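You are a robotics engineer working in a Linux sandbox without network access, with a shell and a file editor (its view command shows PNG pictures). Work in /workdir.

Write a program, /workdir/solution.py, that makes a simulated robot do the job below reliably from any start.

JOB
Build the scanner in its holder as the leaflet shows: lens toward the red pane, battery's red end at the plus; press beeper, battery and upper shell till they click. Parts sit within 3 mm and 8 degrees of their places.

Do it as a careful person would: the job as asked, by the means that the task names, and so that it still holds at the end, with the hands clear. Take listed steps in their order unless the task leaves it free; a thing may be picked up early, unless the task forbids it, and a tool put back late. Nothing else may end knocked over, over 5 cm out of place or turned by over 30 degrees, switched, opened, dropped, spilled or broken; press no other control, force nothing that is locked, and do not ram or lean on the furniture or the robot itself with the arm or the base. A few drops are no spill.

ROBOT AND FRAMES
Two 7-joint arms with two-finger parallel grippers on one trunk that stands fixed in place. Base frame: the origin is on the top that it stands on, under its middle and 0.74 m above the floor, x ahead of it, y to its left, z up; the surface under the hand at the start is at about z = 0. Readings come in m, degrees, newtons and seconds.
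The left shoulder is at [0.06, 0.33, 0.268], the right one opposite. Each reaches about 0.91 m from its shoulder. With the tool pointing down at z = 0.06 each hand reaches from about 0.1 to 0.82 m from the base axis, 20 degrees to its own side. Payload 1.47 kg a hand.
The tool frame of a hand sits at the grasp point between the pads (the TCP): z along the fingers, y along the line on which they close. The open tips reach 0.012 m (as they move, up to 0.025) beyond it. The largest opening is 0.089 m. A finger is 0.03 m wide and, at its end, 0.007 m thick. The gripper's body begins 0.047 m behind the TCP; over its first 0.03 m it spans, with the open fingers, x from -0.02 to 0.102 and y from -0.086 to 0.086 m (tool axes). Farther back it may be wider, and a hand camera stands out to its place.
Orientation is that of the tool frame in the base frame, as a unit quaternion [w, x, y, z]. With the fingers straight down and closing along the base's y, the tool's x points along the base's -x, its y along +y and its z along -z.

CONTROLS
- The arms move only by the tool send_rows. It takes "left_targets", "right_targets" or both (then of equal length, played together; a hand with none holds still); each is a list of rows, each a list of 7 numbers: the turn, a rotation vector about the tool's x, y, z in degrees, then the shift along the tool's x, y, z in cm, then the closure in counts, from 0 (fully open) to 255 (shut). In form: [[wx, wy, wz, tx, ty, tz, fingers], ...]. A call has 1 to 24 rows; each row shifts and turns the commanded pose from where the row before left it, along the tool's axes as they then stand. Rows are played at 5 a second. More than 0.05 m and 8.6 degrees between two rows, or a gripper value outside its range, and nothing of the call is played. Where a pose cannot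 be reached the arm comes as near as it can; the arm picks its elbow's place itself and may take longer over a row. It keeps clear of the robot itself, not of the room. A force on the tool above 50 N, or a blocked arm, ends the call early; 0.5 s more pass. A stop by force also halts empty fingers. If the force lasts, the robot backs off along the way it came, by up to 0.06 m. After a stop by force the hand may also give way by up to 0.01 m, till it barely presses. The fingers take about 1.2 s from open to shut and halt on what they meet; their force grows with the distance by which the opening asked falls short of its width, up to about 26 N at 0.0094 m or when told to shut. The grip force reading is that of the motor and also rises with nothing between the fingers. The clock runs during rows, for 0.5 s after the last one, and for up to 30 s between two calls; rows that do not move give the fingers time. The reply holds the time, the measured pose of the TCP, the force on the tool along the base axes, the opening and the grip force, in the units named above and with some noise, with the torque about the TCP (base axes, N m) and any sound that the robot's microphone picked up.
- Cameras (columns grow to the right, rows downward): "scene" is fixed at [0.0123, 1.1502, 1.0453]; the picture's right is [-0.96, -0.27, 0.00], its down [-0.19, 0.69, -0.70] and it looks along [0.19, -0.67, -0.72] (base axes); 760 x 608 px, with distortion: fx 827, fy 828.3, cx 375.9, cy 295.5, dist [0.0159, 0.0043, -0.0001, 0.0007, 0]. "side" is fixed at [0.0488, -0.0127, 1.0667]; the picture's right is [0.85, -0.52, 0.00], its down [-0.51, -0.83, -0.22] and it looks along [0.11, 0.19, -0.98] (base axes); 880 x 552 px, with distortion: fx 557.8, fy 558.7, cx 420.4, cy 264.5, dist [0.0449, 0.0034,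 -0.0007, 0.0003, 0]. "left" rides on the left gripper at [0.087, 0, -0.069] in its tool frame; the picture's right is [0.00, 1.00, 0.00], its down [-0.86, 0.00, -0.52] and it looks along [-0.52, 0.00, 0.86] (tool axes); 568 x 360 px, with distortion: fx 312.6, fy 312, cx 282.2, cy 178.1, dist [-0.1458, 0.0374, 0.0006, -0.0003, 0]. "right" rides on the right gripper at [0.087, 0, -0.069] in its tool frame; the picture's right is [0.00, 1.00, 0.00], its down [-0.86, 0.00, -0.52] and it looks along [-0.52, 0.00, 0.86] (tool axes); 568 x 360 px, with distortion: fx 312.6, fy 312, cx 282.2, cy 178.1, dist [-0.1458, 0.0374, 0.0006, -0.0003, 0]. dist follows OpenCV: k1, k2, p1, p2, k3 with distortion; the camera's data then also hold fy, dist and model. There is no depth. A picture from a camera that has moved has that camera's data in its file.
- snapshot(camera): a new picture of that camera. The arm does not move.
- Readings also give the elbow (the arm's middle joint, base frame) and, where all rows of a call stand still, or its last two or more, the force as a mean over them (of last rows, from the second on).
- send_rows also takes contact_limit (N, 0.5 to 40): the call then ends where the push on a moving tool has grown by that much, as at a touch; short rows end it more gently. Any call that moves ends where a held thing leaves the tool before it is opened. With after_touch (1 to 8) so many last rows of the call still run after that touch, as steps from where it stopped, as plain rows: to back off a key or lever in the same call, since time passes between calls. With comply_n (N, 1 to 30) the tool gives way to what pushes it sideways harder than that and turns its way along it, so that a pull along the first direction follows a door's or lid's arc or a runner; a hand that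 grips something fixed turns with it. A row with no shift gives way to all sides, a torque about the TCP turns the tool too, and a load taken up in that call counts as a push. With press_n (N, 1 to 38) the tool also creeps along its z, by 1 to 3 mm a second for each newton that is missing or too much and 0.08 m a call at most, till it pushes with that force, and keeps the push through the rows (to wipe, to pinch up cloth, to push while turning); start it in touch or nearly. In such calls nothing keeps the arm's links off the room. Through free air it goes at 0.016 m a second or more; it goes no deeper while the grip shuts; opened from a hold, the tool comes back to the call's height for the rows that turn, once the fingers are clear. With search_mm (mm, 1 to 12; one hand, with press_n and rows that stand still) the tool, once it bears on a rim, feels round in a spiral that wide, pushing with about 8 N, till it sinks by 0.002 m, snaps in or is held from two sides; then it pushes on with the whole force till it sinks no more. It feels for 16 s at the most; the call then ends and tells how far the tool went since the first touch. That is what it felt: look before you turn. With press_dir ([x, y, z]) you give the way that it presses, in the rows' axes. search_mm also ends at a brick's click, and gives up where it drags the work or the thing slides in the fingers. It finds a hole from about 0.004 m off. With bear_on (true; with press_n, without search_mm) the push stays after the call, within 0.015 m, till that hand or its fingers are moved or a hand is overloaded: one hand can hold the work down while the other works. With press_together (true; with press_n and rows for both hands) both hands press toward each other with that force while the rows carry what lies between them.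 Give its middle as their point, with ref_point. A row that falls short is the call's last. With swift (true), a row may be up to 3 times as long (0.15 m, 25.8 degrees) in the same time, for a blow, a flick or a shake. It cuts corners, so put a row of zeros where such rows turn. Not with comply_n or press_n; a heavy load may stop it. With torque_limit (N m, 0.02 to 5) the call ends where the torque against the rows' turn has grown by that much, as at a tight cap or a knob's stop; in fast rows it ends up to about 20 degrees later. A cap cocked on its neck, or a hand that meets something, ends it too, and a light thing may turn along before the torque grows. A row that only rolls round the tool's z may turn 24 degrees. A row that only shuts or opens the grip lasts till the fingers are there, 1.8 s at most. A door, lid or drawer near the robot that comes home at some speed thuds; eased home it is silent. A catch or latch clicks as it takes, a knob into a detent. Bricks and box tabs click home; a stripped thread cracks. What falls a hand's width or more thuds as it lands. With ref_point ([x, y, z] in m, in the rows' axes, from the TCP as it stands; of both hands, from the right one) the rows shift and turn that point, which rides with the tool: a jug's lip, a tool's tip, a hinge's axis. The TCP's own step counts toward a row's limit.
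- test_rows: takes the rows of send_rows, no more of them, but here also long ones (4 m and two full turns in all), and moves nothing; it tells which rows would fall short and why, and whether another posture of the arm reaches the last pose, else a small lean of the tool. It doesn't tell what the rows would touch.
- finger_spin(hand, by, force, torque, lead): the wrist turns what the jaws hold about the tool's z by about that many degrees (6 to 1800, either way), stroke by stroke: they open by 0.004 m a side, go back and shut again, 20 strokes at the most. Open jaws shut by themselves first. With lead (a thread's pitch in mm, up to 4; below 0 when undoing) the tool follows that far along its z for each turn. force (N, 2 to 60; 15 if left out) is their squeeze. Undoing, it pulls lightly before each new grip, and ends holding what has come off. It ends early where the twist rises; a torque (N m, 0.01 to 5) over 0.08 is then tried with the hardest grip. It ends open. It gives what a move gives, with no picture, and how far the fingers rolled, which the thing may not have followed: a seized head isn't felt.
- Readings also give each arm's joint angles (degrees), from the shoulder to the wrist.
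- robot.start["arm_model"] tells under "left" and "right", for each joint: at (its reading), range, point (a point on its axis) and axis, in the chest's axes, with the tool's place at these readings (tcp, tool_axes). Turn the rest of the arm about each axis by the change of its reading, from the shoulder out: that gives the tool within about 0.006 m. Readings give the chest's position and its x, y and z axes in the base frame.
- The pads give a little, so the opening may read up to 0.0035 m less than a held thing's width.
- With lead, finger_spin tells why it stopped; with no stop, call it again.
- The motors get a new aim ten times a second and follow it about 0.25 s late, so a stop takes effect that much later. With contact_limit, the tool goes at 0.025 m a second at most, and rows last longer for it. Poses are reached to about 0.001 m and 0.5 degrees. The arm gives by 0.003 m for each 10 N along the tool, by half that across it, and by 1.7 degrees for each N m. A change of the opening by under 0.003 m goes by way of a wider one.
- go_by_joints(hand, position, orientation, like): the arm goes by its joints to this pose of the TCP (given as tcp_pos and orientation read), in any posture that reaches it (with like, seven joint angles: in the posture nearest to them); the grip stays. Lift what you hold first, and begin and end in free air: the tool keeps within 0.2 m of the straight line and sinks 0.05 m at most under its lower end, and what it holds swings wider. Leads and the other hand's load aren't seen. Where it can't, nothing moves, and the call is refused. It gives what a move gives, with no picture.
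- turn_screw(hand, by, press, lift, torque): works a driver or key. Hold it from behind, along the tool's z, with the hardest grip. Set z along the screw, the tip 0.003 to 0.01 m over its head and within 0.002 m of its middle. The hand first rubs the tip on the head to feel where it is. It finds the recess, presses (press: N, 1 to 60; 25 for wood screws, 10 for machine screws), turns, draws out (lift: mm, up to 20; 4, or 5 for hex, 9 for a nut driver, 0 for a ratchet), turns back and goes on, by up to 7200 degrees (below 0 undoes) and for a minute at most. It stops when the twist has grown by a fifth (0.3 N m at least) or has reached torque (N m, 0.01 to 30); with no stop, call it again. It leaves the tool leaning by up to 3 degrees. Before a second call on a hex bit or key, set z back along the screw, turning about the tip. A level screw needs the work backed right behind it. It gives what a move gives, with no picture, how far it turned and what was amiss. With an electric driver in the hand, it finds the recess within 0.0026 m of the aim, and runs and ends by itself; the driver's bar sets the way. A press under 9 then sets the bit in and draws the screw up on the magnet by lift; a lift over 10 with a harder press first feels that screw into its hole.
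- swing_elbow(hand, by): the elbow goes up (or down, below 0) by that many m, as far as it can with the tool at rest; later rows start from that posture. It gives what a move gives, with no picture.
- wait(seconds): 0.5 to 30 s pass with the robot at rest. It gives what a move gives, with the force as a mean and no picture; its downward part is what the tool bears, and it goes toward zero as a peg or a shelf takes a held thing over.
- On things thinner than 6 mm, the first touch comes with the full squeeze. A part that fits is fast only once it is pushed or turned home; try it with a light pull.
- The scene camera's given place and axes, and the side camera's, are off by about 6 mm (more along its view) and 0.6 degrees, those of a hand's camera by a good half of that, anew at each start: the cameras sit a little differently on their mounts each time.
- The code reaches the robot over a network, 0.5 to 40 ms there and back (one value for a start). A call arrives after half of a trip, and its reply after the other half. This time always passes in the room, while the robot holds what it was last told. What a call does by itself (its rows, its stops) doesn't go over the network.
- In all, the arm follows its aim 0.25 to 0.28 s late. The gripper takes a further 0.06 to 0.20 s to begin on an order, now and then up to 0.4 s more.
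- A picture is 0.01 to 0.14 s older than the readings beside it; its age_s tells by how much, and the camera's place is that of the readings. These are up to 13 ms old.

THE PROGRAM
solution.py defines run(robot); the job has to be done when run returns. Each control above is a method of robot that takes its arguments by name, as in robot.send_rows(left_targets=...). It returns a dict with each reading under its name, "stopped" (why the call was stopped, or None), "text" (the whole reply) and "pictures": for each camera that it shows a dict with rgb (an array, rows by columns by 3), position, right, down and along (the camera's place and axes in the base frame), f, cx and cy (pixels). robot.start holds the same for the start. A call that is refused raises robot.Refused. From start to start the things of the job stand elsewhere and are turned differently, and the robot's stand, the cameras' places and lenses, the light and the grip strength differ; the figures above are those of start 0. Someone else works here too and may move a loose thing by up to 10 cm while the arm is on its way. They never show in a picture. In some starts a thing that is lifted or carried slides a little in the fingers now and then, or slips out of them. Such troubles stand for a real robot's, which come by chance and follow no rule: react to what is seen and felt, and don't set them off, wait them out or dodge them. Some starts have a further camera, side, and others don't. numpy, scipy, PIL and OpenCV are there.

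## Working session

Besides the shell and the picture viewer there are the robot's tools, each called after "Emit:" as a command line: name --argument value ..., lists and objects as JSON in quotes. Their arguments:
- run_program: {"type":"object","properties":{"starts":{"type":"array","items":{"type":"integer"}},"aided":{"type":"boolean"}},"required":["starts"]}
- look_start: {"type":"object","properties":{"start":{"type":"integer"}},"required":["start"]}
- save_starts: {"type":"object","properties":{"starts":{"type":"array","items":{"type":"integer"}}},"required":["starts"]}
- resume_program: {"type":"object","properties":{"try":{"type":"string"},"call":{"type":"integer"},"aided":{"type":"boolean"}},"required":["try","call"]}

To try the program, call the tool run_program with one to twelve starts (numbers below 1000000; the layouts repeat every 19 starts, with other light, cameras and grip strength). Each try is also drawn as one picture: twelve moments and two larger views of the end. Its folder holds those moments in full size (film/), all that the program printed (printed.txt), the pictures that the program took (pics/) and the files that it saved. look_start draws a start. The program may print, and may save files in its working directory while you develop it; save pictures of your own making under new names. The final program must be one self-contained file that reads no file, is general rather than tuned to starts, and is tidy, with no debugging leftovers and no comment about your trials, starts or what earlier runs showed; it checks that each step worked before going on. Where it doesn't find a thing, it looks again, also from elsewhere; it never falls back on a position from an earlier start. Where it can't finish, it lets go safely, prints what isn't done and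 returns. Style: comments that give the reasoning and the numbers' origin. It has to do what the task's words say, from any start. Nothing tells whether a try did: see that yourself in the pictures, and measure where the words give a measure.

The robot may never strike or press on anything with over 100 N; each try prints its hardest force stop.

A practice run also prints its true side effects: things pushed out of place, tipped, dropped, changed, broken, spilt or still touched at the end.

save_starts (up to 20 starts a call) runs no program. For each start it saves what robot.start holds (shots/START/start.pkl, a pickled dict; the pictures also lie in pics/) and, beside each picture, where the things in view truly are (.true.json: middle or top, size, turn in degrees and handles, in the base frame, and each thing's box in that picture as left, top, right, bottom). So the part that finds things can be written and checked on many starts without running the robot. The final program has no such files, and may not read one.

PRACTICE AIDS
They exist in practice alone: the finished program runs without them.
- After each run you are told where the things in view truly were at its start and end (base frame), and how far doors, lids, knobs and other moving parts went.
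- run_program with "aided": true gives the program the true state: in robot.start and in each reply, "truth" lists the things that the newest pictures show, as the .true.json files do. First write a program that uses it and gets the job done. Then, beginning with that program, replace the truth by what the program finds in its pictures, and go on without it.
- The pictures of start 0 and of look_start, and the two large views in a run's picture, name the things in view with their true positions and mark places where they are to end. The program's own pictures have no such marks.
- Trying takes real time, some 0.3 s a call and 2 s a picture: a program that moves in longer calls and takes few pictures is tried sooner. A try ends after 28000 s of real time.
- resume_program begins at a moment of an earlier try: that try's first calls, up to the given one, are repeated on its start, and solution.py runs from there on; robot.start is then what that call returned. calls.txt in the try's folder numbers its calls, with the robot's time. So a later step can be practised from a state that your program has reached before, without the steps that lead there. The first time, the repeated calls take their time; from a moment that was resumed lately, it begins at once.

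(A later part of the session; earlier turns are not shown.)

```bash
cd /workdir; cat dev/x5.py dev/x4.py dev/mk.sh; cat tr.py; python3 tr.py | head -80; cat src/t1.py; cat dev/show.py
```

```text
def run(robot):
    S=pickle.load(open('/workdir/runs/011_start6/state267.pk','rb'));first=pickle.load(open(f'/workdir/shots/6/start.pkl','rb'));first['arm_model']=S['model']
    robot.start=first;job=Job(robot);job.cell.call('wait',seconds=0.5);TRUTH.update(S['truth']);N[0]=268
    job.holder=Pose(*S['holder']);job.shell=Pose(*S['shell']);job.cell.leaflet=Pose(*S['leaf'])
    for a,f,r,c in zip(job.arms,S['fix'],S['rest'],S['closure']): a.mount.fix=Pose(*f);a.rest=r;a.closure=c
    job.built=PARTS[1:9];job.fit(PARTS[9]);self=job;part=PARTS[10];L,R=job.arms
    pose=true_pose(NAMES[part.name]);self.shell=Pose.flat(.30619,.25029,.0123,-89.9);goal=self.shell*at(0,0,15.8)
    cost,arm,h,pose,q1,q2=self.choose(part,pose,goal);print(arm.name,round(cost,1),q1,q2)
    arm.closure=100
    arm.travel(above(pose*h),q1)
    arm.move(above(pose*h)*Pose(t=(-0.04,0,0.02)));v1=arm.look(part.name)
    arm.move((pose*h).shifted(UP*0.03));v2=arm.look(part.name)
    pose,s=refine(part.shape,pose,[v1,v2],LEVEL,(3,2,1.5,1.5));print('second',sp(pose),round(s,2))
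    arm.align((pose*h).shifted(UP*0.016));hit=arm.feel(pose*h,5,0.003);arm.set_fingers(SHUT)
    off=(h.inv().t-(arm.pose.inv()*pose).t)*(1,0,1);held=h.inv().shifted(-off)
    arm.travel(above(goal*h),q2);rng=np.random.default_rng(0)
    rel=lambda:goal.inv()*arm.pose*held
    G=np.stack(np.meshgrid(*[np.arange(-3,3.01,.2)]*2),-1).reshape(-1,2)
    def height(): return rel().t[2]/MM
    ok=False
    for trial,centre in enumerate([(0,0),(1.,.3),(-1.5,-2.),(0,-.5),(-.3,-1)]):
        belief=np.exp(-((G-centre)**2).sum(1)/2/1.0**2);bias=np.zeros(2);print('TRIAL',trial,centre,job.cell.reading['clock'])
        arm.align(goal*at(*centre,15)*held.inv());ok=False
        for k in range(25):
            aim=G[belief.argmax()];t=goal*at(*(aim-bias),0,rng.normal()*.15*(k>3))*held.inv();h0=height();top=max(h0+2.5,7.5) if k else h0
            p=arm.pose;w=Rotation.from_matrix(p.R.T@t.R).as_rotvec(degrees=True);s=p.R.T@((t.t-p.t)*(1,1,0))*100;dn=p.R.T@-UP*.1
            n=int(np.ceil((top+1)/1.5))
            r=arm.send([np.r_[0,0,0,dn*(h0-top)],np.r_[w,s],np.zeros(6)]+[np.r_[0,0,0,dn*(top+1)/n]]*n,contact_limit=4)
            b=rel();m=b.t[:2]/MM;H=[height()]
            while 1.2<H[-1]<8 and (len(H)<2 or H[-2]-H[-1]>.35):
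                arm.feel(arm.pose.shifted(-UP*.007),10,.0015);H.append(height())
            print('  ',k,aim,sp(b),np.array(H),rel().t*1000)
            if H[-1]<1.2: ok=True;break
            bias+=.4*(m-aim);belief*=1-.8*np.exp(-((G-m)**2).sum(1)/2/.6**2)
        if trial<4: arm.move(arm.pose.shifted(UP*.018),step=.004);arm.look('out');print([(n[:12],t['centre'],t['tilt']) for n,t in TRUTH.items() if 'pane' in n or 'lens' in n or 'contact' in n or 'lower' in n or 'orange' in n])
    if rel().t[2]<.0035:
        for lim in (10,20,30):
            hit=arm.feel(arm.pose.shifted(-UP*.012),lim,0.001);print('press',lim,hit,sp(rel()),arm.read('wrist_force'),arm.width)
        arm.look('lid');print(TRUTH[NAMES[part.name]])
        arm.open_to(.044);arm.move(arm.pose.shifted(UP*.06));arm.look('lid');print(TRUTH[NAMES[part.name]])
        for x,y in [(18,15),(-25,60),(28,48),(20,-62)]:
            tip=Pose(arm.pose.R,goal(np.array([x,y,17])*MM))*Pose(t=(0,0,-tip_reach(0)))
            arm.closure=250;arm.move(tip.shifted(UP*0.02),settle=4);arm.move(tip.shifted(UP*0.008))
            for lim in (4,15,30):
                hit=arm.feel(tip.shifted(-UP*0.014),lim,0.001);print('press',x,y,lim,hit,(arm.pose.t-tip.t)*1000,arm.read('wrist_force'))
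            arm.move(tip.shifted(UP*0.02))
        arm.rise();arm.look('lid')
    print(TRUTH)

def run(robot):
    S=pickle.load(open('/workdir/runs/011_start6/state267.pk','rb'));first=pickle.load(open(f'/workdir/shots/6/start.pkl','rb'));first['arm_model']=S['model']
    robot.start=first;job=Job(robot);job.cell.call('wait',seconds=0.5);TRUTH.update(S['truth']);N[0]=268
    job.holder=Pose(*S['holder']);job.shell=Pose(*S['shell']);job.cell.leaflet=Pose(*S['leaf'])
    for a,f,r,c in zip(job.arms,S['fix'],S['rest'],S['closure']): a.mount.fix=Pose(*f);a.rest=r;a.closure=c
    job.built=PARTS[1:9];job.fit(PARTS[9]);self=job;part=PARTS[10];L,R=job.arms
    pose=true_pose(NAMES[part.name]);self.shell=Pose.flat(.30619,.25029,.0123,-89.9);goal=self.shell*at(0,0,15.8)
    cost,arm,h,pose,q1,q2=self.choose(part,pose,goal);print(arm.name,round(cost,1),q1,q2)
    arm.closure=100
    arm.travel(above(pose*h),q1)
    arm.move(above(pose*h)*Pose(t=(-0.04,0,0.02)));v1=arm.look(part.name)
    arm.move((pose*h).shifted(UP*0.03));v2=arm.look(part.name)
    pose,s=refine(part.shape,pose,[v1,v2],LEVEL,(3,2,1.5,1.5));print('second',sp(pose),round(s,2))
    arm.align((pose*h).shifted(UP*0.016));hit=arm.feel(pose*h,5,0.003);arm.set_fingers(SHUT)
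    off=(h.inv().t-(arm.pose.inv()*pose).t)*(1,0,1);held=h.inv().shifted(-off)
    arm.travel(above(goal*h),q2);rng=np.random.default_rng(0)
    rel=lambda:goal.inv()*arm.pose*held
    def nudge(t,k):
        p=arm.pose;w=Rotation.from_matrix(p.R.T@t.R).as_rotvec(degrees=True)*k;s=p.R.T@((t.t-p.t)*(k,k,1))*100
        n=max(2,int(np.ceil(np.linalg.norm(s)/.8)));arm.send([np.r_[w,s]/n]*n+[np.zeros(6)])
    V=np.array(OUTLINE)*MM;E=np.roll(V,-1,0)-V
    def outward(p):
        s=np.clip(dot(p-V,E)/dot(E,E),0,1);d=np.linalg.norm(V+s[:,None]*E-p,axis=1);k=d.argmin();return unit([E[k,1],-E[k,0]]),d[k]
    for trial,aim in enumerate([(0,0,0),(1.5,1.2,0.4),(-1.8,-1.5,-0.5),(0,0,0)]):
        aim=np.array(aim,float);level=.0113
        nudge((goal*at(aim[0],aim[1],20,aim[2]))*held.inv(),1)
        r=job.cell.call('wait',seconds=0.5);T0=np.array(arm.read('torque'));print('TRIAL',trial,T0,arm.read('mean force'))
        for k in range(25):
            t=goal*at(aim[0],aim[1],0,aim[2])*held.inv()
            nudge(t.shifted(UP*(level+.004)),1);nudge(t.shifted(UP*(level+.002)),.5);a=rel()
            hit=arm.feel(arm.pose.shifted(UP*(0.0015-rel().t[2])),5,0.0015);b=rel()
            if b.t[2]<.0035: print('  in',k,aim,sp(a),'|',sp(b),hit,arm.read('wrist_force'));break
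            arm.send([np.r_[0,0,0,0,0,.1]]*2+[np.zeros(6)]*3);F=goal.R.T@arm.read('mean force');T=goal.R.T@(arm.read('torque')-T0);c=rel()
            tcp=goal.inv()(arm.pose.t);dz=c.t[2]-tcp[2]
            p=tcp[:2]+np.array([-T[1]+dz*F[0],T[0]+dz*F[1]])/max(F[2],1);n,d=outward(p)
            print('  ',k,aim,sp(a),'|',b.t*1000,c.t*1000,F,'at',p*1000,n,round(d*1000))
            level=b.t[2];lever=(p[0]*n[1]-p[1]*n[0])/.06;g=np.r_[n,lever];step=0.7*g/(g@g)
            meas=np.r_[b.t[:2]*1000,b.yaw]
            aim=0.5*aim+0.5*meas+step*(1,1,np.degrees(1/60))+rng.normal(size=3)*(.15,.15,.05)
        else: print('  not in')
        if trial<3: arm.move(arm.pose.shifted(UP*.018),step=.004);arm.look('out');print([(n[:12],t['centre'],t['tilt']) for n,t in TRUTH.items() if 'pane' in n or 'lens' in n or 'contact' in n or 'lower' in n or 'orange' in n])
    if rel().t[2]<.0035:
        for lim in (10,20,30):
            hit=arm.feel(arm.pose.shifted(-UP*.012),lim,0.001);print('press',lim,hit,sp(rel()),arm.read('wrist_force'),arm.width)
        arm.look('lid');print(TRUTH[NAMES[part.name]])
        arm.open_to(.044);arm.move(arm.pose.shifted(UP*.06));arm.look('lid');print(TRUTH[NAMES[part.name]])
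        for x,y in [(18,15),(-25,60),(28,48),(20,-62)]:
            tip=Pose(arm.pose.R,goal(np.array([x,y,17])*MM))*Pose(t=(0,0,-tip_reach(0)))
            arm.closure=250;arm.move(tip.shifted(UP*0.02),settle=4);arm.move(tip.shifted(UP*0.008))
            for lim in (4,15,30):
                hit=arm.feel(tip.shifted(-UP*0.014),lim,0.001);print('press',x,y,lim,hit,(arm.pose.t-tip.t)*1000,arm.read('wrist_force'))
            arm.move(tip.shifted(UP*0.02))
        arm.rise();arm.look('lid')
    print(TRUTH)
#!/bin/bash
cd /workdir/dev
cat hdr.py kin0.py vis0.py find0.py parts0.py arm1.py > core.py
import json,glob,pickle,numpy as np
def truth(s):
    T={}
    for f in glob.glob(f'shots/{s}/pics/*.true.json'):
        for t in json.load(open(f))['things']: T[t['name']]=t
    return T
if __name__=='__main__':
  for s in range(19):
    T=truth(s); d=pickle.load(open(f'shots/{s}/start.pkl','rb'))
    print(s,list(d['pictures']),np.round(d['left_tcp_pos'],2),np.round(d['right_tcp_pos'],2),np.round(d['chest position'],3), 'scene',np.round(d['pictures']['scene']['position'],2))
    print('   ',' | '.join(f"{n.split()[0][:3]}{n.split()[-1][:4]} {t['centre'][0]:.2f},{t['centre'][1]:.2f},{t['yaw']:.0f}" for n,t in sorted(T.items())))
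0 ['scene', 'right', 'left', 'side'] [0.4  0.53 0.35] [0.46 0.04 0.25] [-0.     0.     0.268] scene [0.01 1.15 1.05]
    blabeep 0.51,-0.03,-32 | blubatt 0.30,0.06,-85 | chaplat 0.34,0.11,-85 | greboar 0.33,-0.05,67 | grelens 0.30,0.11,-85 | lealeaf 0.56,0.22,-85 | lowshel 0.18,0.47,-6 | oratrig 0.41,-0.08,68 | redpane 0.25,0.11,-85 | scaengi 0.40,-0.18,-64 | smarack 0.30,0.09,-85 | uppshel 0.44,0.56,-121 | whiswit 0.19,-0.07,-83
1 ['scene', 'right', 'left', 'side'] [0.43 0.17 0.29] [ 0.37 -0.13  0.33] [0.    0.    0.268] scene [ 0.31 -0.61  0.76]
    blabeep 0.17,0.05,37 | blubatt 0.26,-0.19,-106 | chaplat 0.32,-0.15,-106 | greboar 0.33,-0.06,161 | grelens 0.27,-0.14,-106 | lealeaf 0.56,0.02,-77 | lowshel 0.20,0.18,-99 | oratrig 0.23,-0.28,-145 | redpane 0.23,-0.13,-106 | scaengi 0.15,-0.25,157 | smarack 0.27,-0.16,-106 | uppshel 0.29,0.48,-151 | whiswit 0.34,-0.28,9
2 ['scene', 'right', 'left', 'side'] [0.46 0.23 0.32] [ 0.44 -0.14  0.25] [ 0.    -0.     0.268] scene [ 0.3  -0.69  0.67]
    blabeep 0.34,-0.24,-168 | blubatt 0.18,-0.19,-88 | chaplat 0.23,-0.13,-88 | greboar 0.46,-0.24,52 | grelens 0.18,-0.13,-88 | lealeaf 0.54,0.09,-93 | lowshel 0.27,0.29,-97 | oratrig 0.36,0.19,-60 | redpane 0.14,-0.14,-88 | scaengi 0.18,-0.26,40 | smarack 0.18,-0.16,-88 | uppshel 0.30,0.49,-109 | whiswit 0.26,-0.05,60
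3 ['scene', 'right', 'left', 'side'] [0.38 0.08 0.3 ] [ 0.49 -0.4   0.3 ] [-0.    -0.     0.268] scene [ 0.23 -0.79  0.7 ]
    blabeep 0.21,-0.30,95 | blubatt 0.36,-0.26,-74 | chaplat 0.39,-0.19,-74 | greboar 0.21,-0.43,28 | grelens 0.34,-0.20,-74 | lealeaf 0.61,-0.03,-91 | lowshel 0.39,0.11,86 | oratrig 0.18,-0.17,176 | redpane 0.30,-0.22,-74 | scaengi 0.48,-0.13,106 | smarack 0.35,-0.23,-74 | uppshel 0.21,0.31,7 | whiswit 0.20,-0.25,-33
4 ['scene', 'right', 'left', 'side'] [0.43 0.17 0.3 ] [ 0.44 -0.13  0.29] [ 0.    -0.     0.268] scene [ 0.47 -0.74  0.48]
    blabeep 0.16,-0.20,-22 | blubatt 0.31,-0.13,-94 | chaplat 0.36,-0.08,-94 | greboar 0.29,-0.27,171 | grelens 0.31,-0.08,-94 | lealeaf 0.60,0.07,-90 | lowshel 0.40,0.21,43 | oratrig 0.46,-0.25,-93 | redpane 0.27,-0.07,-94 | scaengi 0.14,-0.02,156 | smarack 0.31,-0.10,-94 | uppshel 0.46,0.44,-145 | whiswit 0.31,-0.32,-104
5 ['scene', 'right', 'left', 'side'] [0.38 0.09 0.31] [ 0.45 -0.3   0.26] [-0.     0.     0.268] scene [-0.08  0.07  1.05]
    blabeep 0.29,-0.26,-3 | blubatt 0.16,-0.17,-76 | chaplat 0.19,-0.10,-76 | greboar 0.16,-0.29,-174 | grelens 0.14,-0.12,-76 | lealeaf 0.55,-0.00,-87 | lowshel 0.20,0.20,103 | oratrig 0.22,-0.38,-15 | redpane 0.10,-0.13,-76 | scaengi 0.31,-0.29,101 | smarack 0.15,-0.14,-76 | uppshel 0.31,0.38,-70 | whiswit 0.44,-0.24,-131
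6 ['scene', 'right', 'left', 'side'] [0.33 0.5  0.35] [0.46 0.02 0.24] [-0.     0.     0.268] scene [ 0.35 -0.58  0.65]
    blabeep 0.32,-0.07,-102 | blubatt 0.29,0.01,-93 | chaplat 0.34,0.07,-93 | greboar 0.49,0.03,53 | grelens 0.30,0.07,-93 | lealeaf 0.61,0.29,-92 | lowshel 0.36,0.44,68 | oratrig 0.37,-0.08,-34 | redpane 0.25,0.07,-93 | scaengi 0.11,0.03,154 | smarack 0.30,0.04,-93 | uppshel 0.10,0.59,-95 | whiswit 0.21,-0.16,76
7 ['scene', 'right', 'left', 'side'] [0.37 0.14 0.32] [ 0.43 -0.18  0.26] [-0.    -0.     0.268] scene [-0.02 -0.12  1.11]
    blabeep 0.16,-0.31,-80 | blubatt 0.32,-0.20,-75 | chaplat 0.34,-0.14,-75 | greboar 0.06,-0.14,-162 | grelens 0.30,-0.15,-75 | lealeaf 0.59,-0.03,-88 | lowshel 0.37,0.20,36 | oratrig 0.17,0.08,126 | redpane 0.26,-0.16,-75 | scaengi 0.27,-0.28,49 | smarack 0.31,-0.18,-75 | uppshel 0.36,0.48,-1 | whiswit 0.45,-0.10,-159
8 ['scene', 'right', 'left', 'side'] [0.45 0.12 0.25] [ 0.42 -0.19  0.24] [-0.    -0.     0.268] scene [-0.24 -0.33  1.  ]
    blabeep 0.11,-0.23,-112 | blubatt 0.35,-0.21,-89 | chaplat 0.40,-0.15,-89 | greboar 0.13,-0.04,-167 | grelens 0.35,-0.15,-89 | lealeaf 0.60,0.07,-90 | lowshel 0.34,0.22,96 | oratrig 0.47,-0.05,-118 | redpane 0.31,-0.15,-89 | scaengi 0.39,-0.07,154 | smarack 0.35,-0.18,-89 | uppshel 0.32,0.41,147 | whiswit 0.56,-0.32,-167
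9 ['scene', 'right', 'left', 'side'] [0.39 0.06 0.31] [ 0.37 -0.28  0.34] [ 0.    -0.     0.268] scene [-0.17 -0.44  0.91]
    blabeep 0.14,-0.17,-88 | blubatt 0.24,-0.32,-107 | chaplat 0.30,-0.28,-107 | greboar 0.37,-0.39,-172 | grelens 0.25,-0.27,-107 | lealeaf 0.58,-0.01,-89 | lowshel 0.28,0.11,-59 | oratrig 0.32,-0.17,-134 | redpane 0.21,-0.26,-107 | scaengi 0.38,-0.32,115 | smarack 0.25,-0.29,-107 | uppshel 0.39,0.32,119 | whiswit 0.45,-0.26,61
10 ['scene', 'right', 'left', 'side'] [0.43 0.17 0.31] [ 0.37 -0.12  0.3 ] [-0.    -0.     0.268] scene [-0.21 -0.4   0.85]
    blabeep 0.34,-0.33,-127 | blubatt 0.29,-0.21,-73 | chaplat 0.32,-0.15,-73 | greboar 0.05,-0.25,17 | grelens 0.28,-0.16,-73 | lealeaf 0.54,0.09,-90 | lowshel 0.25,0.29,-95 | oratrig 0.23,-0.06,44 | redpane 0.23,-0.17,-73 | scaengi 0.35,-0.07,-176 | smarack 0.28,-0.18,-73 | uppshel 0.28,0.48,-111 | whiswit 0.40,-0.14,96
11 ['scene', 'right', 'left', 'side'] [0.36 0.14 0.33] [ 0.44 -0.15  0.27] [0.    0.    0.268] scene [-0.21 -0.37  0.92]
    blabeep 0.09,-0.04,164 | blubatt 0.23,-0.20,-87 | chaplat 0.27,-0.14,-87 | greboar 0.27,-0.29,98 | grelens 0.23,-0.14,-87 | lealeaf 0.51,-0.06,-100 | lowshel 0.18,0.17,-168 | oratrig 0.06,-0.12,52 | redpane 0.18,-0.14,-87 | scaengi 0.08,-0.00,-144 | smarack 0.23,-0.17,-87 | uppshel 0.31,0.42,-76 | whiswit 0.23,-0.37,-38
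12 ['scene', 'right', 'left', 'side'] [0.38 0.27 0.32] [ 0.38 -0.07  0.32] [-0.     0.     0.268] scene [-0.21  0.48  0.96]
    blabeep 0.17,-0.20,90 | blubatt 0.31,-0.14,-100 | chaplat 0.36,-0.09,-100 | greboar 0.28,-0.38,163 | grelens 0.32,-0.08,-100 | lealeaf 0.60,0.06,-89 | lowshel 0.33,0.28,-81 | oratrig 0.03,-0.24,-158 | redpane 0.27,-0.07,-100 | scaengi 0.11,-0.01,52 | smarack 0.31,-0.11,-100 | uppshel 0.34,0.49,-107 | whiswit 0.15,-0.11,51
13 ['scene', 'right', 'left', 'side'] [0.43 0.17 0.25] [ 0.42 -0.19  0.3 ] [-0.     0.     0.268] scene [-0.01 -0.44  0.88]
    blabeep 0.32,-0.31,19 | blubatt 0.16,-0.10,-113 | chaplat 0.22,-0.07,-113 | greboar 0.36,-0.12,166 | grelens 0.18,-0.05,-113 | lealeaf 0.57,0.07,-88 | lowshel 0.19,0.18,121 | oratrig 0.35,-0.18,-29 | redpane 0.14,-0.04,-113 | scaengi 0.25,-0.31,176 | smarack 0.17,-0.08,-113 | uppshel 0.21,0.40,-100 | whiswit 0.44,-0.03,-166
14 ['scene', 'right', 'left', 'side'] [0.38 0.08 0.29] [ 0.42 -0.19  0.3 ] [-0.    -0.     0.268] scene [0.58 0.74 0.66]
    blabeep 0.17,-0.25,-27 | blubatt 0.40,-0.21,-69 | chaplat 0.42,-0.14,-69 | greboar 0.10,-0.09,79 | grelens 0.38,-0.16,-69 | lealeaf 0.61,0.07,-92 | lowshel 0.28,0.23,-98 | oratrig 0.47,0.04,111 | redpane 0.34,-0.17,-69 | scaengi 0.23,-0.08,-102 | smarack 0.39,-0.18,-69 | uppshel 0.32,0.41,79 | whiswit 0.27,-0.40,-18
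15 ['scene', 'right', 'left', 'side'] [0.54 0.03 0.3 ] [ 0.37 -0.28  0.33] [-0.     0.     0.268] scene [ 0.6  -0.68  0.78]
    blabeep 0.43,-0.21,-126 | blubatt 0.28,-0.25,-84 | chaplat 0.32,-0.19,-84 | greboar 0.13,-0.15,-27 | grelens 0.27,-0.20,-84 | lealeaf 0.60,-0.05,-93 | lowshel 0.28,0.11,81 | oratrig 0.34,-0.40,-158 | redpane 0.23,-0.20,-84 | scaengi 0.45,-0.43,24 | smarack 0.28,-0.22,-84 | uppshel 0.39,0.40,-52 | whiswit 0.19,-0.41,-37
16 ['scene', 'right', 'left', 'side'] [0.45 0.47 0.29] [0.46 0.03 0.3 ] [0.    0.    0.268] scene [-0.43 -0.44  0.35]
    blabeep 0.16,-0.15,69 | blubatt 0.20,0.07,-87 | chaplat 0.24,0.13,-87 | greboar 0.25,-0.04,52 | grelens 0.20,0.13,-87 | lealeaf 0.61,0.23,-90 | lowshel 0.33,0.47,-62 | oratrig 0.47,0.35,-179 | redpane 0.15,0.12,-87 | scaengi 0.37,0.00,-10 | smarack 0.20,0.10,-87 | uppshel 0.11,0.62,-74 | whiswit 0.40,0.13,78
17 ['scene', 'right', 'left', 'side'] [0.41 0.21 0.29] [ 0.38 -0.09  0.33] [ 0.    -0.     0.268] scene [-0.12 -0.3   0.92]
    blabeep 0.17,-0.05,-42 | blubatt 0.27,-0.22,-81 | chaplat 0.30,-0.16,-81 | greboar 0.12,-0.18,-43 | grelens 0.26,-0.17,-81 | lealeaf 0.55,0.05,-97 | lowshel 0.19,0.23,-88 | oratrig 0.21,-0.30,123 | redpane 0.21,-0.17,-81 | scaengi 0.32,-0.09,-55 | smarack 0.26,-0.19,-81 | uppshel 0.30,0.46,-80 | whiswit 0.38,-0.13,-55
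18 ['scene', 'right', 'left', 'side'] [0.35 0.53 0.35] [0.39 0.03 0.29] [-0.     0.     0.268] scene [0.04 1.06 0.69]
    blabeep 0.07,0.11,-129 | blubatt 0.29,0.04,-80 | chaplat 0.32,0.10,-80 | greboar 0.46,-0.12,-160 | grelens 0.28,0.09,-80 | lealeaf 0.61,0.26,-91 | lowshel 0.38,0.41,79 | oratrig 0.22,0.36,-116 | redpane 0.23,0.08,-80 | scaengi 0.47,0.16,-7 | smarack 0.28,0.07,-80 | uppshel 0.17,0.53,-157 | whiswit 0.37,-0.06,-59
from lib import *
from lib import SH
keep=[]
for run in sys.argv[1:]:
    V=load(run,'survey');T=V[-1].d['truth'];print(run)
    for name,shape in list(SH.items())[:9]+[('holder',HOLDER)]:
        t0=time.time();F=Finder(shape,turns=(-135,-44) if name=='leaflet' else (0,360))
        S=sorted([(s+e,s,e,p,k) for k,v in enumerate(V) for s,e,p in F.search(v)],key=lambda x:-x[0])
        tp=tpose(T[name])*(at(0,-96.5) if name=='leaflet' else Pose()) if name in T else S[0][3]
        good=[x for x in S if x[3].gap(tp)[0]<.015];bad=[x for x in S if x[3].gap(tp)[0]>=.015]
        near=lambda p:min(T,key=lambda n:np.linalg.norm(np.array(T[n]['centre'][:2])-p.t[:2]))[-7:]
        print(f"  {name[-12:]:12} {time.time()-t0:4.1f}s {'  ' if good and (not bad or good[0][0]>bad[0][0]+.1) else 'XX'}",' '.join(f"{s:.2f}/{e:.2f}({wrap(p.yaw-tp.yaw):.0f})" for _,s,e,p,k in good[:3]),' || ',' '.join(f"{s:.2f}/{e:.2f}@{p.t[0]:.2f},{p.t[1]:.2f}{near(p)}" for _,s,e,p,k in bad[:2]))
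        keep+=[(run,name,k,p.R,p.t) for _,s,e,p,k in good if e>.5]
pickle.dump(keep,open('/tmp/keep.pk','wb'))
import sys,pickle,glob,cv2,numpy as np
sys.path.append('/workdir');from mont import mont
# show.py run cols scale gamma crop(x0,x1,y0,y1) numbers...
run=glob.glob(f'/workdir/runs/{sys.argv[1]}*')[0];cols=int(sys.argv[2]);sc=float(sys.argv[3]);g=float(sys.argv[4]);x0,x1,y0,y1=map(int,sys.argv[5].split(','));ims=[]
for n in sys.argv[6:]:
    for f in sorted(glob.glob(f'{run}/*_{int(n):03d}.pkl') if n.isdigit() else glob.glob(f'{run}/{n}_*.pkl')):
        p=list(pickle.load(open(f,'rb'))['pictures'].values())[0]
        im=cv2.resize((255*(p['rgb'][y0:y1,x0:x1,::-1]/255.)**g).astype(np.uint8),None,fx=sc,fy=sc,interpolation=cv2.INTER_CUBIC)
        cv2.putText(im,f.split('/')[-1][:-4],(5,15),0,0.5,(0,255,255),1);ims.append(im)
mont(ims,'/tmp/a.png',cols)
```

View /workdir/start0/pics/000_scene.png

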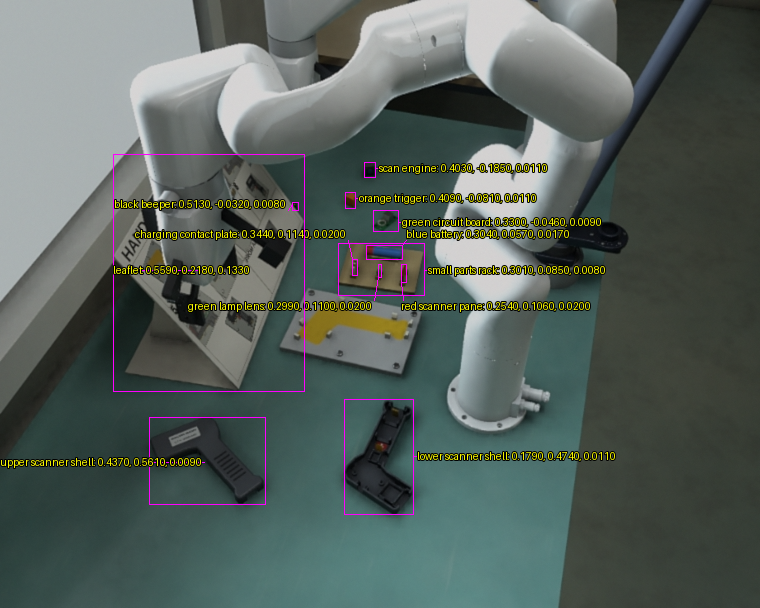

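```bash
cd /workdir; cat src/t3.py dev/x6.py; ls runs; ls runs/011_start6 | head -30; cat runs/011_start6/printed.txt | cut -c1-220 | head -120
```

```text
from lib import *
from lib import SH
NM={'lowershell':'lower scanner shell','scanengine':'scan engine','redpane':'red scanner pane','lamplens':'green lamp lens','board':'green circuit board','beeper':'black beeper','switch':'white trigger switch','trigger':'orange trigger','battery':'blue battery','contactplate':'charging contact plate','uppershell':'upper scanner shell'}
for run in ('011_start6','011_start9','018_start6','017_start6','010_start4'):
  for tag,name in NM.items():
    V=load(run,tag)[:2]
    if len(V)<2: continue
    T=V[0].d['truth'];tp=tpose(T[name]);lev=.008 if tp.t[2]>.005 else 0;out=[];t0=time.time()
    others=[(RACK,tpose(T['small parts rack']))] if lev else []
    for v in V:
        F=Finder(SH[name]);r=F.size/2+.02;S=[F.examine(v,s,lev,others) for s in F.spots(v,(tp.t[0]-r,tp.t[0]+r,tp.t[1]-r,tp.t[1]+r))[:3]]
        if not S: out.append('none');continue
        s,e,p=max(S,key=lambda x:x[0]+x[1]);out.append(f"{s:.2f}/{e:.2f} {(p.t-tp.t)[:2]*1000} {wrap(p.yaw-tp.yaw):.1f}")
    wrong=[]
    for n2,sh in SH.items():
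        if n2!=name and n2!='leaflet' and .4<Finder(sh).size/F.size<2.5:
            s,e,p=Finder(sh).examine(V[0],tp.t[:2],lev,others)
            if s+e>.7 and p.gap(tp)[0]<.02: wrong.append(f"{n2[-7:]} {s:.2f}/{e:.2f}")
    print(run,f'{tag:12}',' | '.join(out),'  WRONG',wrong)

def run(robot):
    for t in robot.start['truth']: TRUTH[t['name']]=t
    self=Job(robot)
    for arm in self.arms: arm.rise(0.32);arm.rest=arm.q
    for arm in self.arms:
        s=arm.side
        arm.travel(hand_pose((0.34,s*0.45,0.31),0));arm.look('survey');arm.rest=arm.q
    for arm in self.arms:
        s=arm.side
        for pose in (hand_pose((0.46,s*0.22,0.36),0,35),hand_pose((0.33,s*0.08,0.31),0)):
            arm.travel(pose);arm.look('survey')
002_start0
003_start1
004_start17
005_start17
006_start4
007_start4
008_start4
009_start4
010_start4
011_start6
011_start9
012_start6
013_start6
014_start6
015_start6
016_start4
017_start6
018_start6
019_start19
019_start20
019_start21
019_start22
019_start23
019_start24
019_start25
019_start26
019_start27
019_start28
019_start29
019_start30
battery_065.pkl
battery_066.pkl
battery_067.pkl
battery_068.pkl
battery_069.pkl
battery_070.pkl
battery_071.pkl
beeper_046.pkl
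beeper_047.pkl
beeper_048.pkl
beeper_049.pkl
beeper_050.pkl
beeper_051.pkl
beeper_052.pkl
board_040.pkl
board_041.pkl
board_042.pkl
board_043.pkl
board_044.pkl
board_045.pkl
calls.txt
film
film.png
holder_007.pkl
holder_008.pkl
holder_009.pkl
holder_010.pkl
holder_011.pkl
holder_012.pkl
holder_013.pkl
holder [304.37 250.86  -0.  ] yaw -90.4 tilt 0.0 0.9663105414171183
calibrated right [305.82 250.11  -0.04] yaw -89.8 tilt 0.0 0.92 mount [0.7  2.99 0.68] [-0.12 -0.1  -0.12]
    [-0.04 -0.14  0.25]
    [-0.09  0.07 -0.24]
    [ 0.03 -0.02 -0.22]
    [ 0.   -0.02 -0.01]
    [-0.07  0.06  0.46]
skip 0
calibrated left [305.87 250.03   0.01] yaw -90.1 tilt 0.0 0.94 mount [1.62 0.41 0.98] [ 0.26 -0.12 -0.1 ]
    [-0.04  0.01  0.08]
    [ 0.14 -0.03  0.03]
    [-0.16 -0.04  0.01]
    [ 0.04  0.   -0.08]
===== lower shell call 37 clock 51.3
left 1.1 [-32.05 -13.37  12.32 149.25   4.08  43.9  135.  ] [ 32.3  -40.59  -9.06 168.88  -7.51  51.6   30.  ]
first [362.4  440.27   0.67] yaw 68.2 tilt 0.0 0.82 truth [362. 441.   0.] yaw 68.0 tilt 0.0
second [362.25 440.41   1.01] yaw 68.1 tilt 0.0 0.84
down False [ 0.11 -0.06  0.34]
width 0.0361 27.8 [-0.5, -0.6, 0.0]
off [-0.14  0.   -0.25]
in hand [-0.41 -0.04 -0.32] yaw 0.2 tilt 0.4 0.87 0.0361
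in hand [-0.42  0.01 -0.38] yaw 0.2 tilt 0.4 0.87 0.0361
shell [305.87 250.03  12.01] yaw -90.1 tilt 0.0 0.0
aligned [ 0.2  -0.47 14.78]
   call 53 send_rows stopped in row 12 (left hand): the force on the tool changed by as much as was asked; the commanded pose now l []
in True [-0.2  -0.47  1.08] [-0.2, 0.5, 0.7] 0.0361
   call 54 send_rows stopped in row 8 (left hand): the force on the tool changed by as much as was asked; the commanded pose now li []
again True [-0.1  -0.37  1.08] [-0.2, 0.3, 1.6] 0.0361
opened 0.0402 [0.8, 0.8, 0.9]
placed [306.49 250.06  12.8 ] yaw -89.8 tilt 0.0 0.8592472719030071
TRUE {'name': 'lower scanner shell', 'centre': [0.306, 0.25, 0.023], 'size': [0.104, 0.175, 0.022], 'yaw': -90.0, 'tilt': 0, 'foot_top_z': [0.012, 0.034]} want [306.49 250.06  12.8 ] yaw -89.8 tilt 0.0
===== scan engine call 58 clock 75.3
left 0.5 [ 82.28 -24.1   -2.51 158.67  -1.44  45.43 -35.  ] [  9.18 -21.93   1.17 156.99   0.62  44.94  -5.  ]
first [114.15  31.79  -1.3 ] yaw 153.9 tilt 0.0 0.87 truth [113.  32.   0.] yaw 154.0 tilt 0.0
second [113.84  31.79  -0.58] yaw 154.3 tilt 0.0 0.82
down False [-0.34 -0.19 -0.09]
width 0.0206 27.8 [0.7, -0.1, 0.2]
off [0.39 0.   0.29]
in hand [-0.37 -1.31 -0.67] yaw 0.6 tilt 1.1 0.9 0.0206
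in hand [-0.34 -0.86  0.07] yaw 0.6 tilt 2.0 0.86 0.0206
shell [306.33 249.97  12.86] yaw -89.8 tilt 0.0 0.79
aligned [ 0.26  0.28 14.46]
   call 79 send_rows stopped in row 13 (left hand): the force on the tool changed by as much as was asked; the commanded pose now l []
in True [ 0.56  0.38 -0.54] [0.4, 0.0, 1.2] 0.0206
opened 0.024 [0.0, 1.3, -0.1]
seated [-0.58  0.22 -0.58] yaw 0.2 tilt 0.7 0.91
TRUE {'name': 'scan engine', 'centre': [0.367, 0.274, 0.028], 'size': [0.021, 0.022, 0.022], 'yaw': -105.0, 'tilt': 0, 'foot_top_z': [0.017, 0.039]} want [366.77 274.12  16.87] yaw -104.8 tilt 0.0
===== red pane call 83 clock 101.5
left 0.1 [  53.44  -18.92   -0.71  154.53   -0.33   44.4  -130.  ] [   2.83  -21.41    3.49  156.55    1.81   44.85 -100.  ]
first [252.48  71.16   9.23] yaw -92.5 tilt 0.0 0.77 truth [253.   71.    8.5] yaw -93.0 tilt 0.0
second [252.67  71.33   8.63] yaw -92.9 tilt 0.0 0.66
down False [ 0.44 -0.23 -1.11]
width 0.0301 28.3 [-0.5, -1.1, 0.2]
off [-0.4  -0.    1.13]
in hand [ 0.42  1.97 -1.97] yaw 0.9 tilt 0.6 0.78 0.0301
in hand [ 0.52  2.54 -2.64] yaw 0.4 tilt 1.2 0.81 0.0301
shell [306.74 249.8   12.77] yaw -89.9 tilt 0.0 0.83
aligned [ 0.54  0.9  15.38]
   call 101 send_rows stopped in row 13 (left hand): the force on the tool changed by as much as was asked; the commanded pose now l []
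in True [-0.16 -0.8   1.08] [0.6, 0.2, 1.6] 0.0301
   call 102 send_rows stopped in row 8 (left hand): the force on the tool changed by as much as was asked; the commanded pose now li []
again True [-0.16 -0.5   1.08] [-1.9, 0.7, 1.0] 0.0301
opened 0.0341 [0.3, 0.3, 0.6]
seated [ 0.91 -0.06 -1.59] yaw 0.7 tilt 2.6 0.86
TRUE {'name': 'red scanner pane', 'centre': [0.372, 0.292, 0.029], 'size': [0.03, 0.004, 0.023], 'yaw': -14.0, 'tilt': 0, 'foot_top_z': [0.017, 0.04]} want [372.03 291.95  16.77] yaw -14.9 tilt 0.0
===== lamp lens call 106 clock 127.8
left 0.2 [ 49.08 -13.18  -1.47 149.38  -0.48  43.81  45.  ] [ 10.33 -18.21   7.21 153.79   3.22  44.34   0.  ]
first [298.3   69.28   7.36] yaw -92.2 tilt 0.0 0.85 truth [298.   69.    8.5] yaw -93.0 tilt 0.0
second [298.29  69.18   7.41] yaw -92.5 tilt 0.0 0.74
down False [ 0.91  0.22 -0.54]
width 0.014 27.6 [0.0, 0.5, 0.6]
off [ 0.95 -0.    0.64]
in hand [-0.21 -1.14  0.4 ] yaw -0.2 tilt 2.4 0.93 0.014
in hand [ 0.   -1.65 -0.55] yaw 0.3 tilt 1.9 0.8 0.014
shell [305.83 250.01  12.66] yaw -90.4 tilt 0.0 0.75
aligned [ 0.5  -0.2  14.85]
   call 125 send_rows stopped in row 13 (left hand): the force on the tool changed by as much as was asked; the commanded pose now l []
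in True [ 1.1  -0.3  -0.45] [0.0, -0.3, 1.7] 0.014
opened 0.0182 [-0.2, -0.2, -0.8]
seated [ 0.05 -0.02  0.17] yaw 0.4 tilt 0.6 0.98
TRUE {'name': 'green lamp lens', 'centre': [0.373, 0.231, 0.029], 'size': [0.014, 0.004, 0.023], 'yaw': -105.0, 'tilt': 0, 'foot_top_z': [0.017, 0.04]} want [373.37 231.25  16.66] yaw -105.4 tilt 0.0
===== board call 129 clock 153.2
right 0.3 [  42.85   22.14   -3.99  105.58    1.9    52.34 -105.  ] [59.35 39.71  4.77 77.7  -3.43 62.72 80.  ]
first [491.64  28.62  -1.07] yaw 53.6 tilt 0.0 0.81 truth [491.   29.    0.5] yaw 53.0 tilt 0.0
second [491.73  28.79  -1.09] yaw 53.7 tilt 0.0 0.79
down False [-0.52 -0.64 -0.33]
width 0.014 28.0 [0.2, -0.1, 0.9]
off [-0.08 -0.    0.35]
in hand [0.1  0.95 2.6 ] yaw -0.3 tilt 2.4 0.67 0.014
in hand [0.12 0.49 2.13] yaw -0.0 tilt 1.9 0.77 0.014
shell [305.66 250.37  12.79] yaw -90.3 tilt 0.0 0.71
aligned [-0.11  0.15 15.04]
in False [ 0.39  0.85 -0.96] [-0.6, -2.1, 4.9] 0.014
opened 0.0166 [-0.2, 0.0, 0.8]
seated [-1.34  0.41 -0.91] yaw 0.7 tilt 0.5 0.87
TRUE {'name': 'green circuit board', 'centre': [0.356, 0.234, 0.03], 'size': [0.051, 0.025, 0.017], 'yaw': -105.0, 'tilt': 0, 'foot_top_z': [0.021, 0.038]} want [355.1  232.89  20.79] yaw -105.3 tilt 0.0
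===== beeper call 152 clock 184.0
right 0.1 [  46.66  -10.09   -2.08  146.35   -0.53   43.73 -120.  ] [ 63.34  34.52  -1.44  86.13   0.95  59.35 -10.  ]
first [316.94 -68.91  -0.95] yaw -12.0 tilt 0.0 0.89 truth [316. -69.   0.] yaw -102.0 tilt 0.0
second [317.31 -68.8   -1.49] yaw -12.0 tilt 0.0 0.81
down False [ 0.33  0.25 -0.84]
width 0.0109 27.9 [0.3, 0.6, 0.7]
off [-0.09  0.    0.9 ]
in hand [ 3.18  0.34 -2.23] yaw 0.1 tilt 2.7 0.84 0.0109
in hand [ 2.28  0.48 -1.89] yaw -0.3 tilt 1.7 0.77 0.0109
shell [305.93 250.29  12.38] yaw -89.9 tilt 0.0 0.73
aligned [ 0.33  0.1  15.51]
   call 171 send_rows  ['heard: snap']
in False [-0.07 -0.5  -1.09] [-1.3, -2.3, 5.5] 0.0109
opened 0.0146 [-0.4, 0.5, 0.4]
seated [-0.29  0.14 -1.72] yaw 0.1 tilt 1.0 0.83
TRUE {'name': 'black beeper', 'centre': [0.351, 0.226, 0.03], 'size': [0.011, 0.011, 0.016], 'yaw': 166.0, 'tilt': 0, 'foot_top_z': [0.023, 0.038]} want [351.28 225.04  21.98] yaw -104.9 tilt 0.0
   call 178 send_rows stopped in row 13 (right hand): the force on the tool changed by as much as was asked; the commanded pose now  []
press 4 True [0.32 0.42 0.02] [-1.4, -0.5, 1.2]
   call 179 send_rows stopped in row 12 (right hand): the force on the tool changed by as much as was asked; the commanded pose now  []
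press 15 True [ 0.22  0.82 -0.18] [0.4, -0.6, 1.0]
press 25 False [ 0.32  1.52 -0.68] [-4.0, -6.3, 18.8]
   call 181 send_rows stopped in row 3 (right hand): the held thing left the tool; the commanded pose is now the measured one []
TRUE {'name': 'black beeper', 'centre': [0.351, 0.223, 0.03], 'size': [0.011, 0.011, 0.016], 'yaw': 166.0, 'tilt': 0, 'foot_top_z': [0.023, 0.038]}
===== switch call 183 clock 226.5
```

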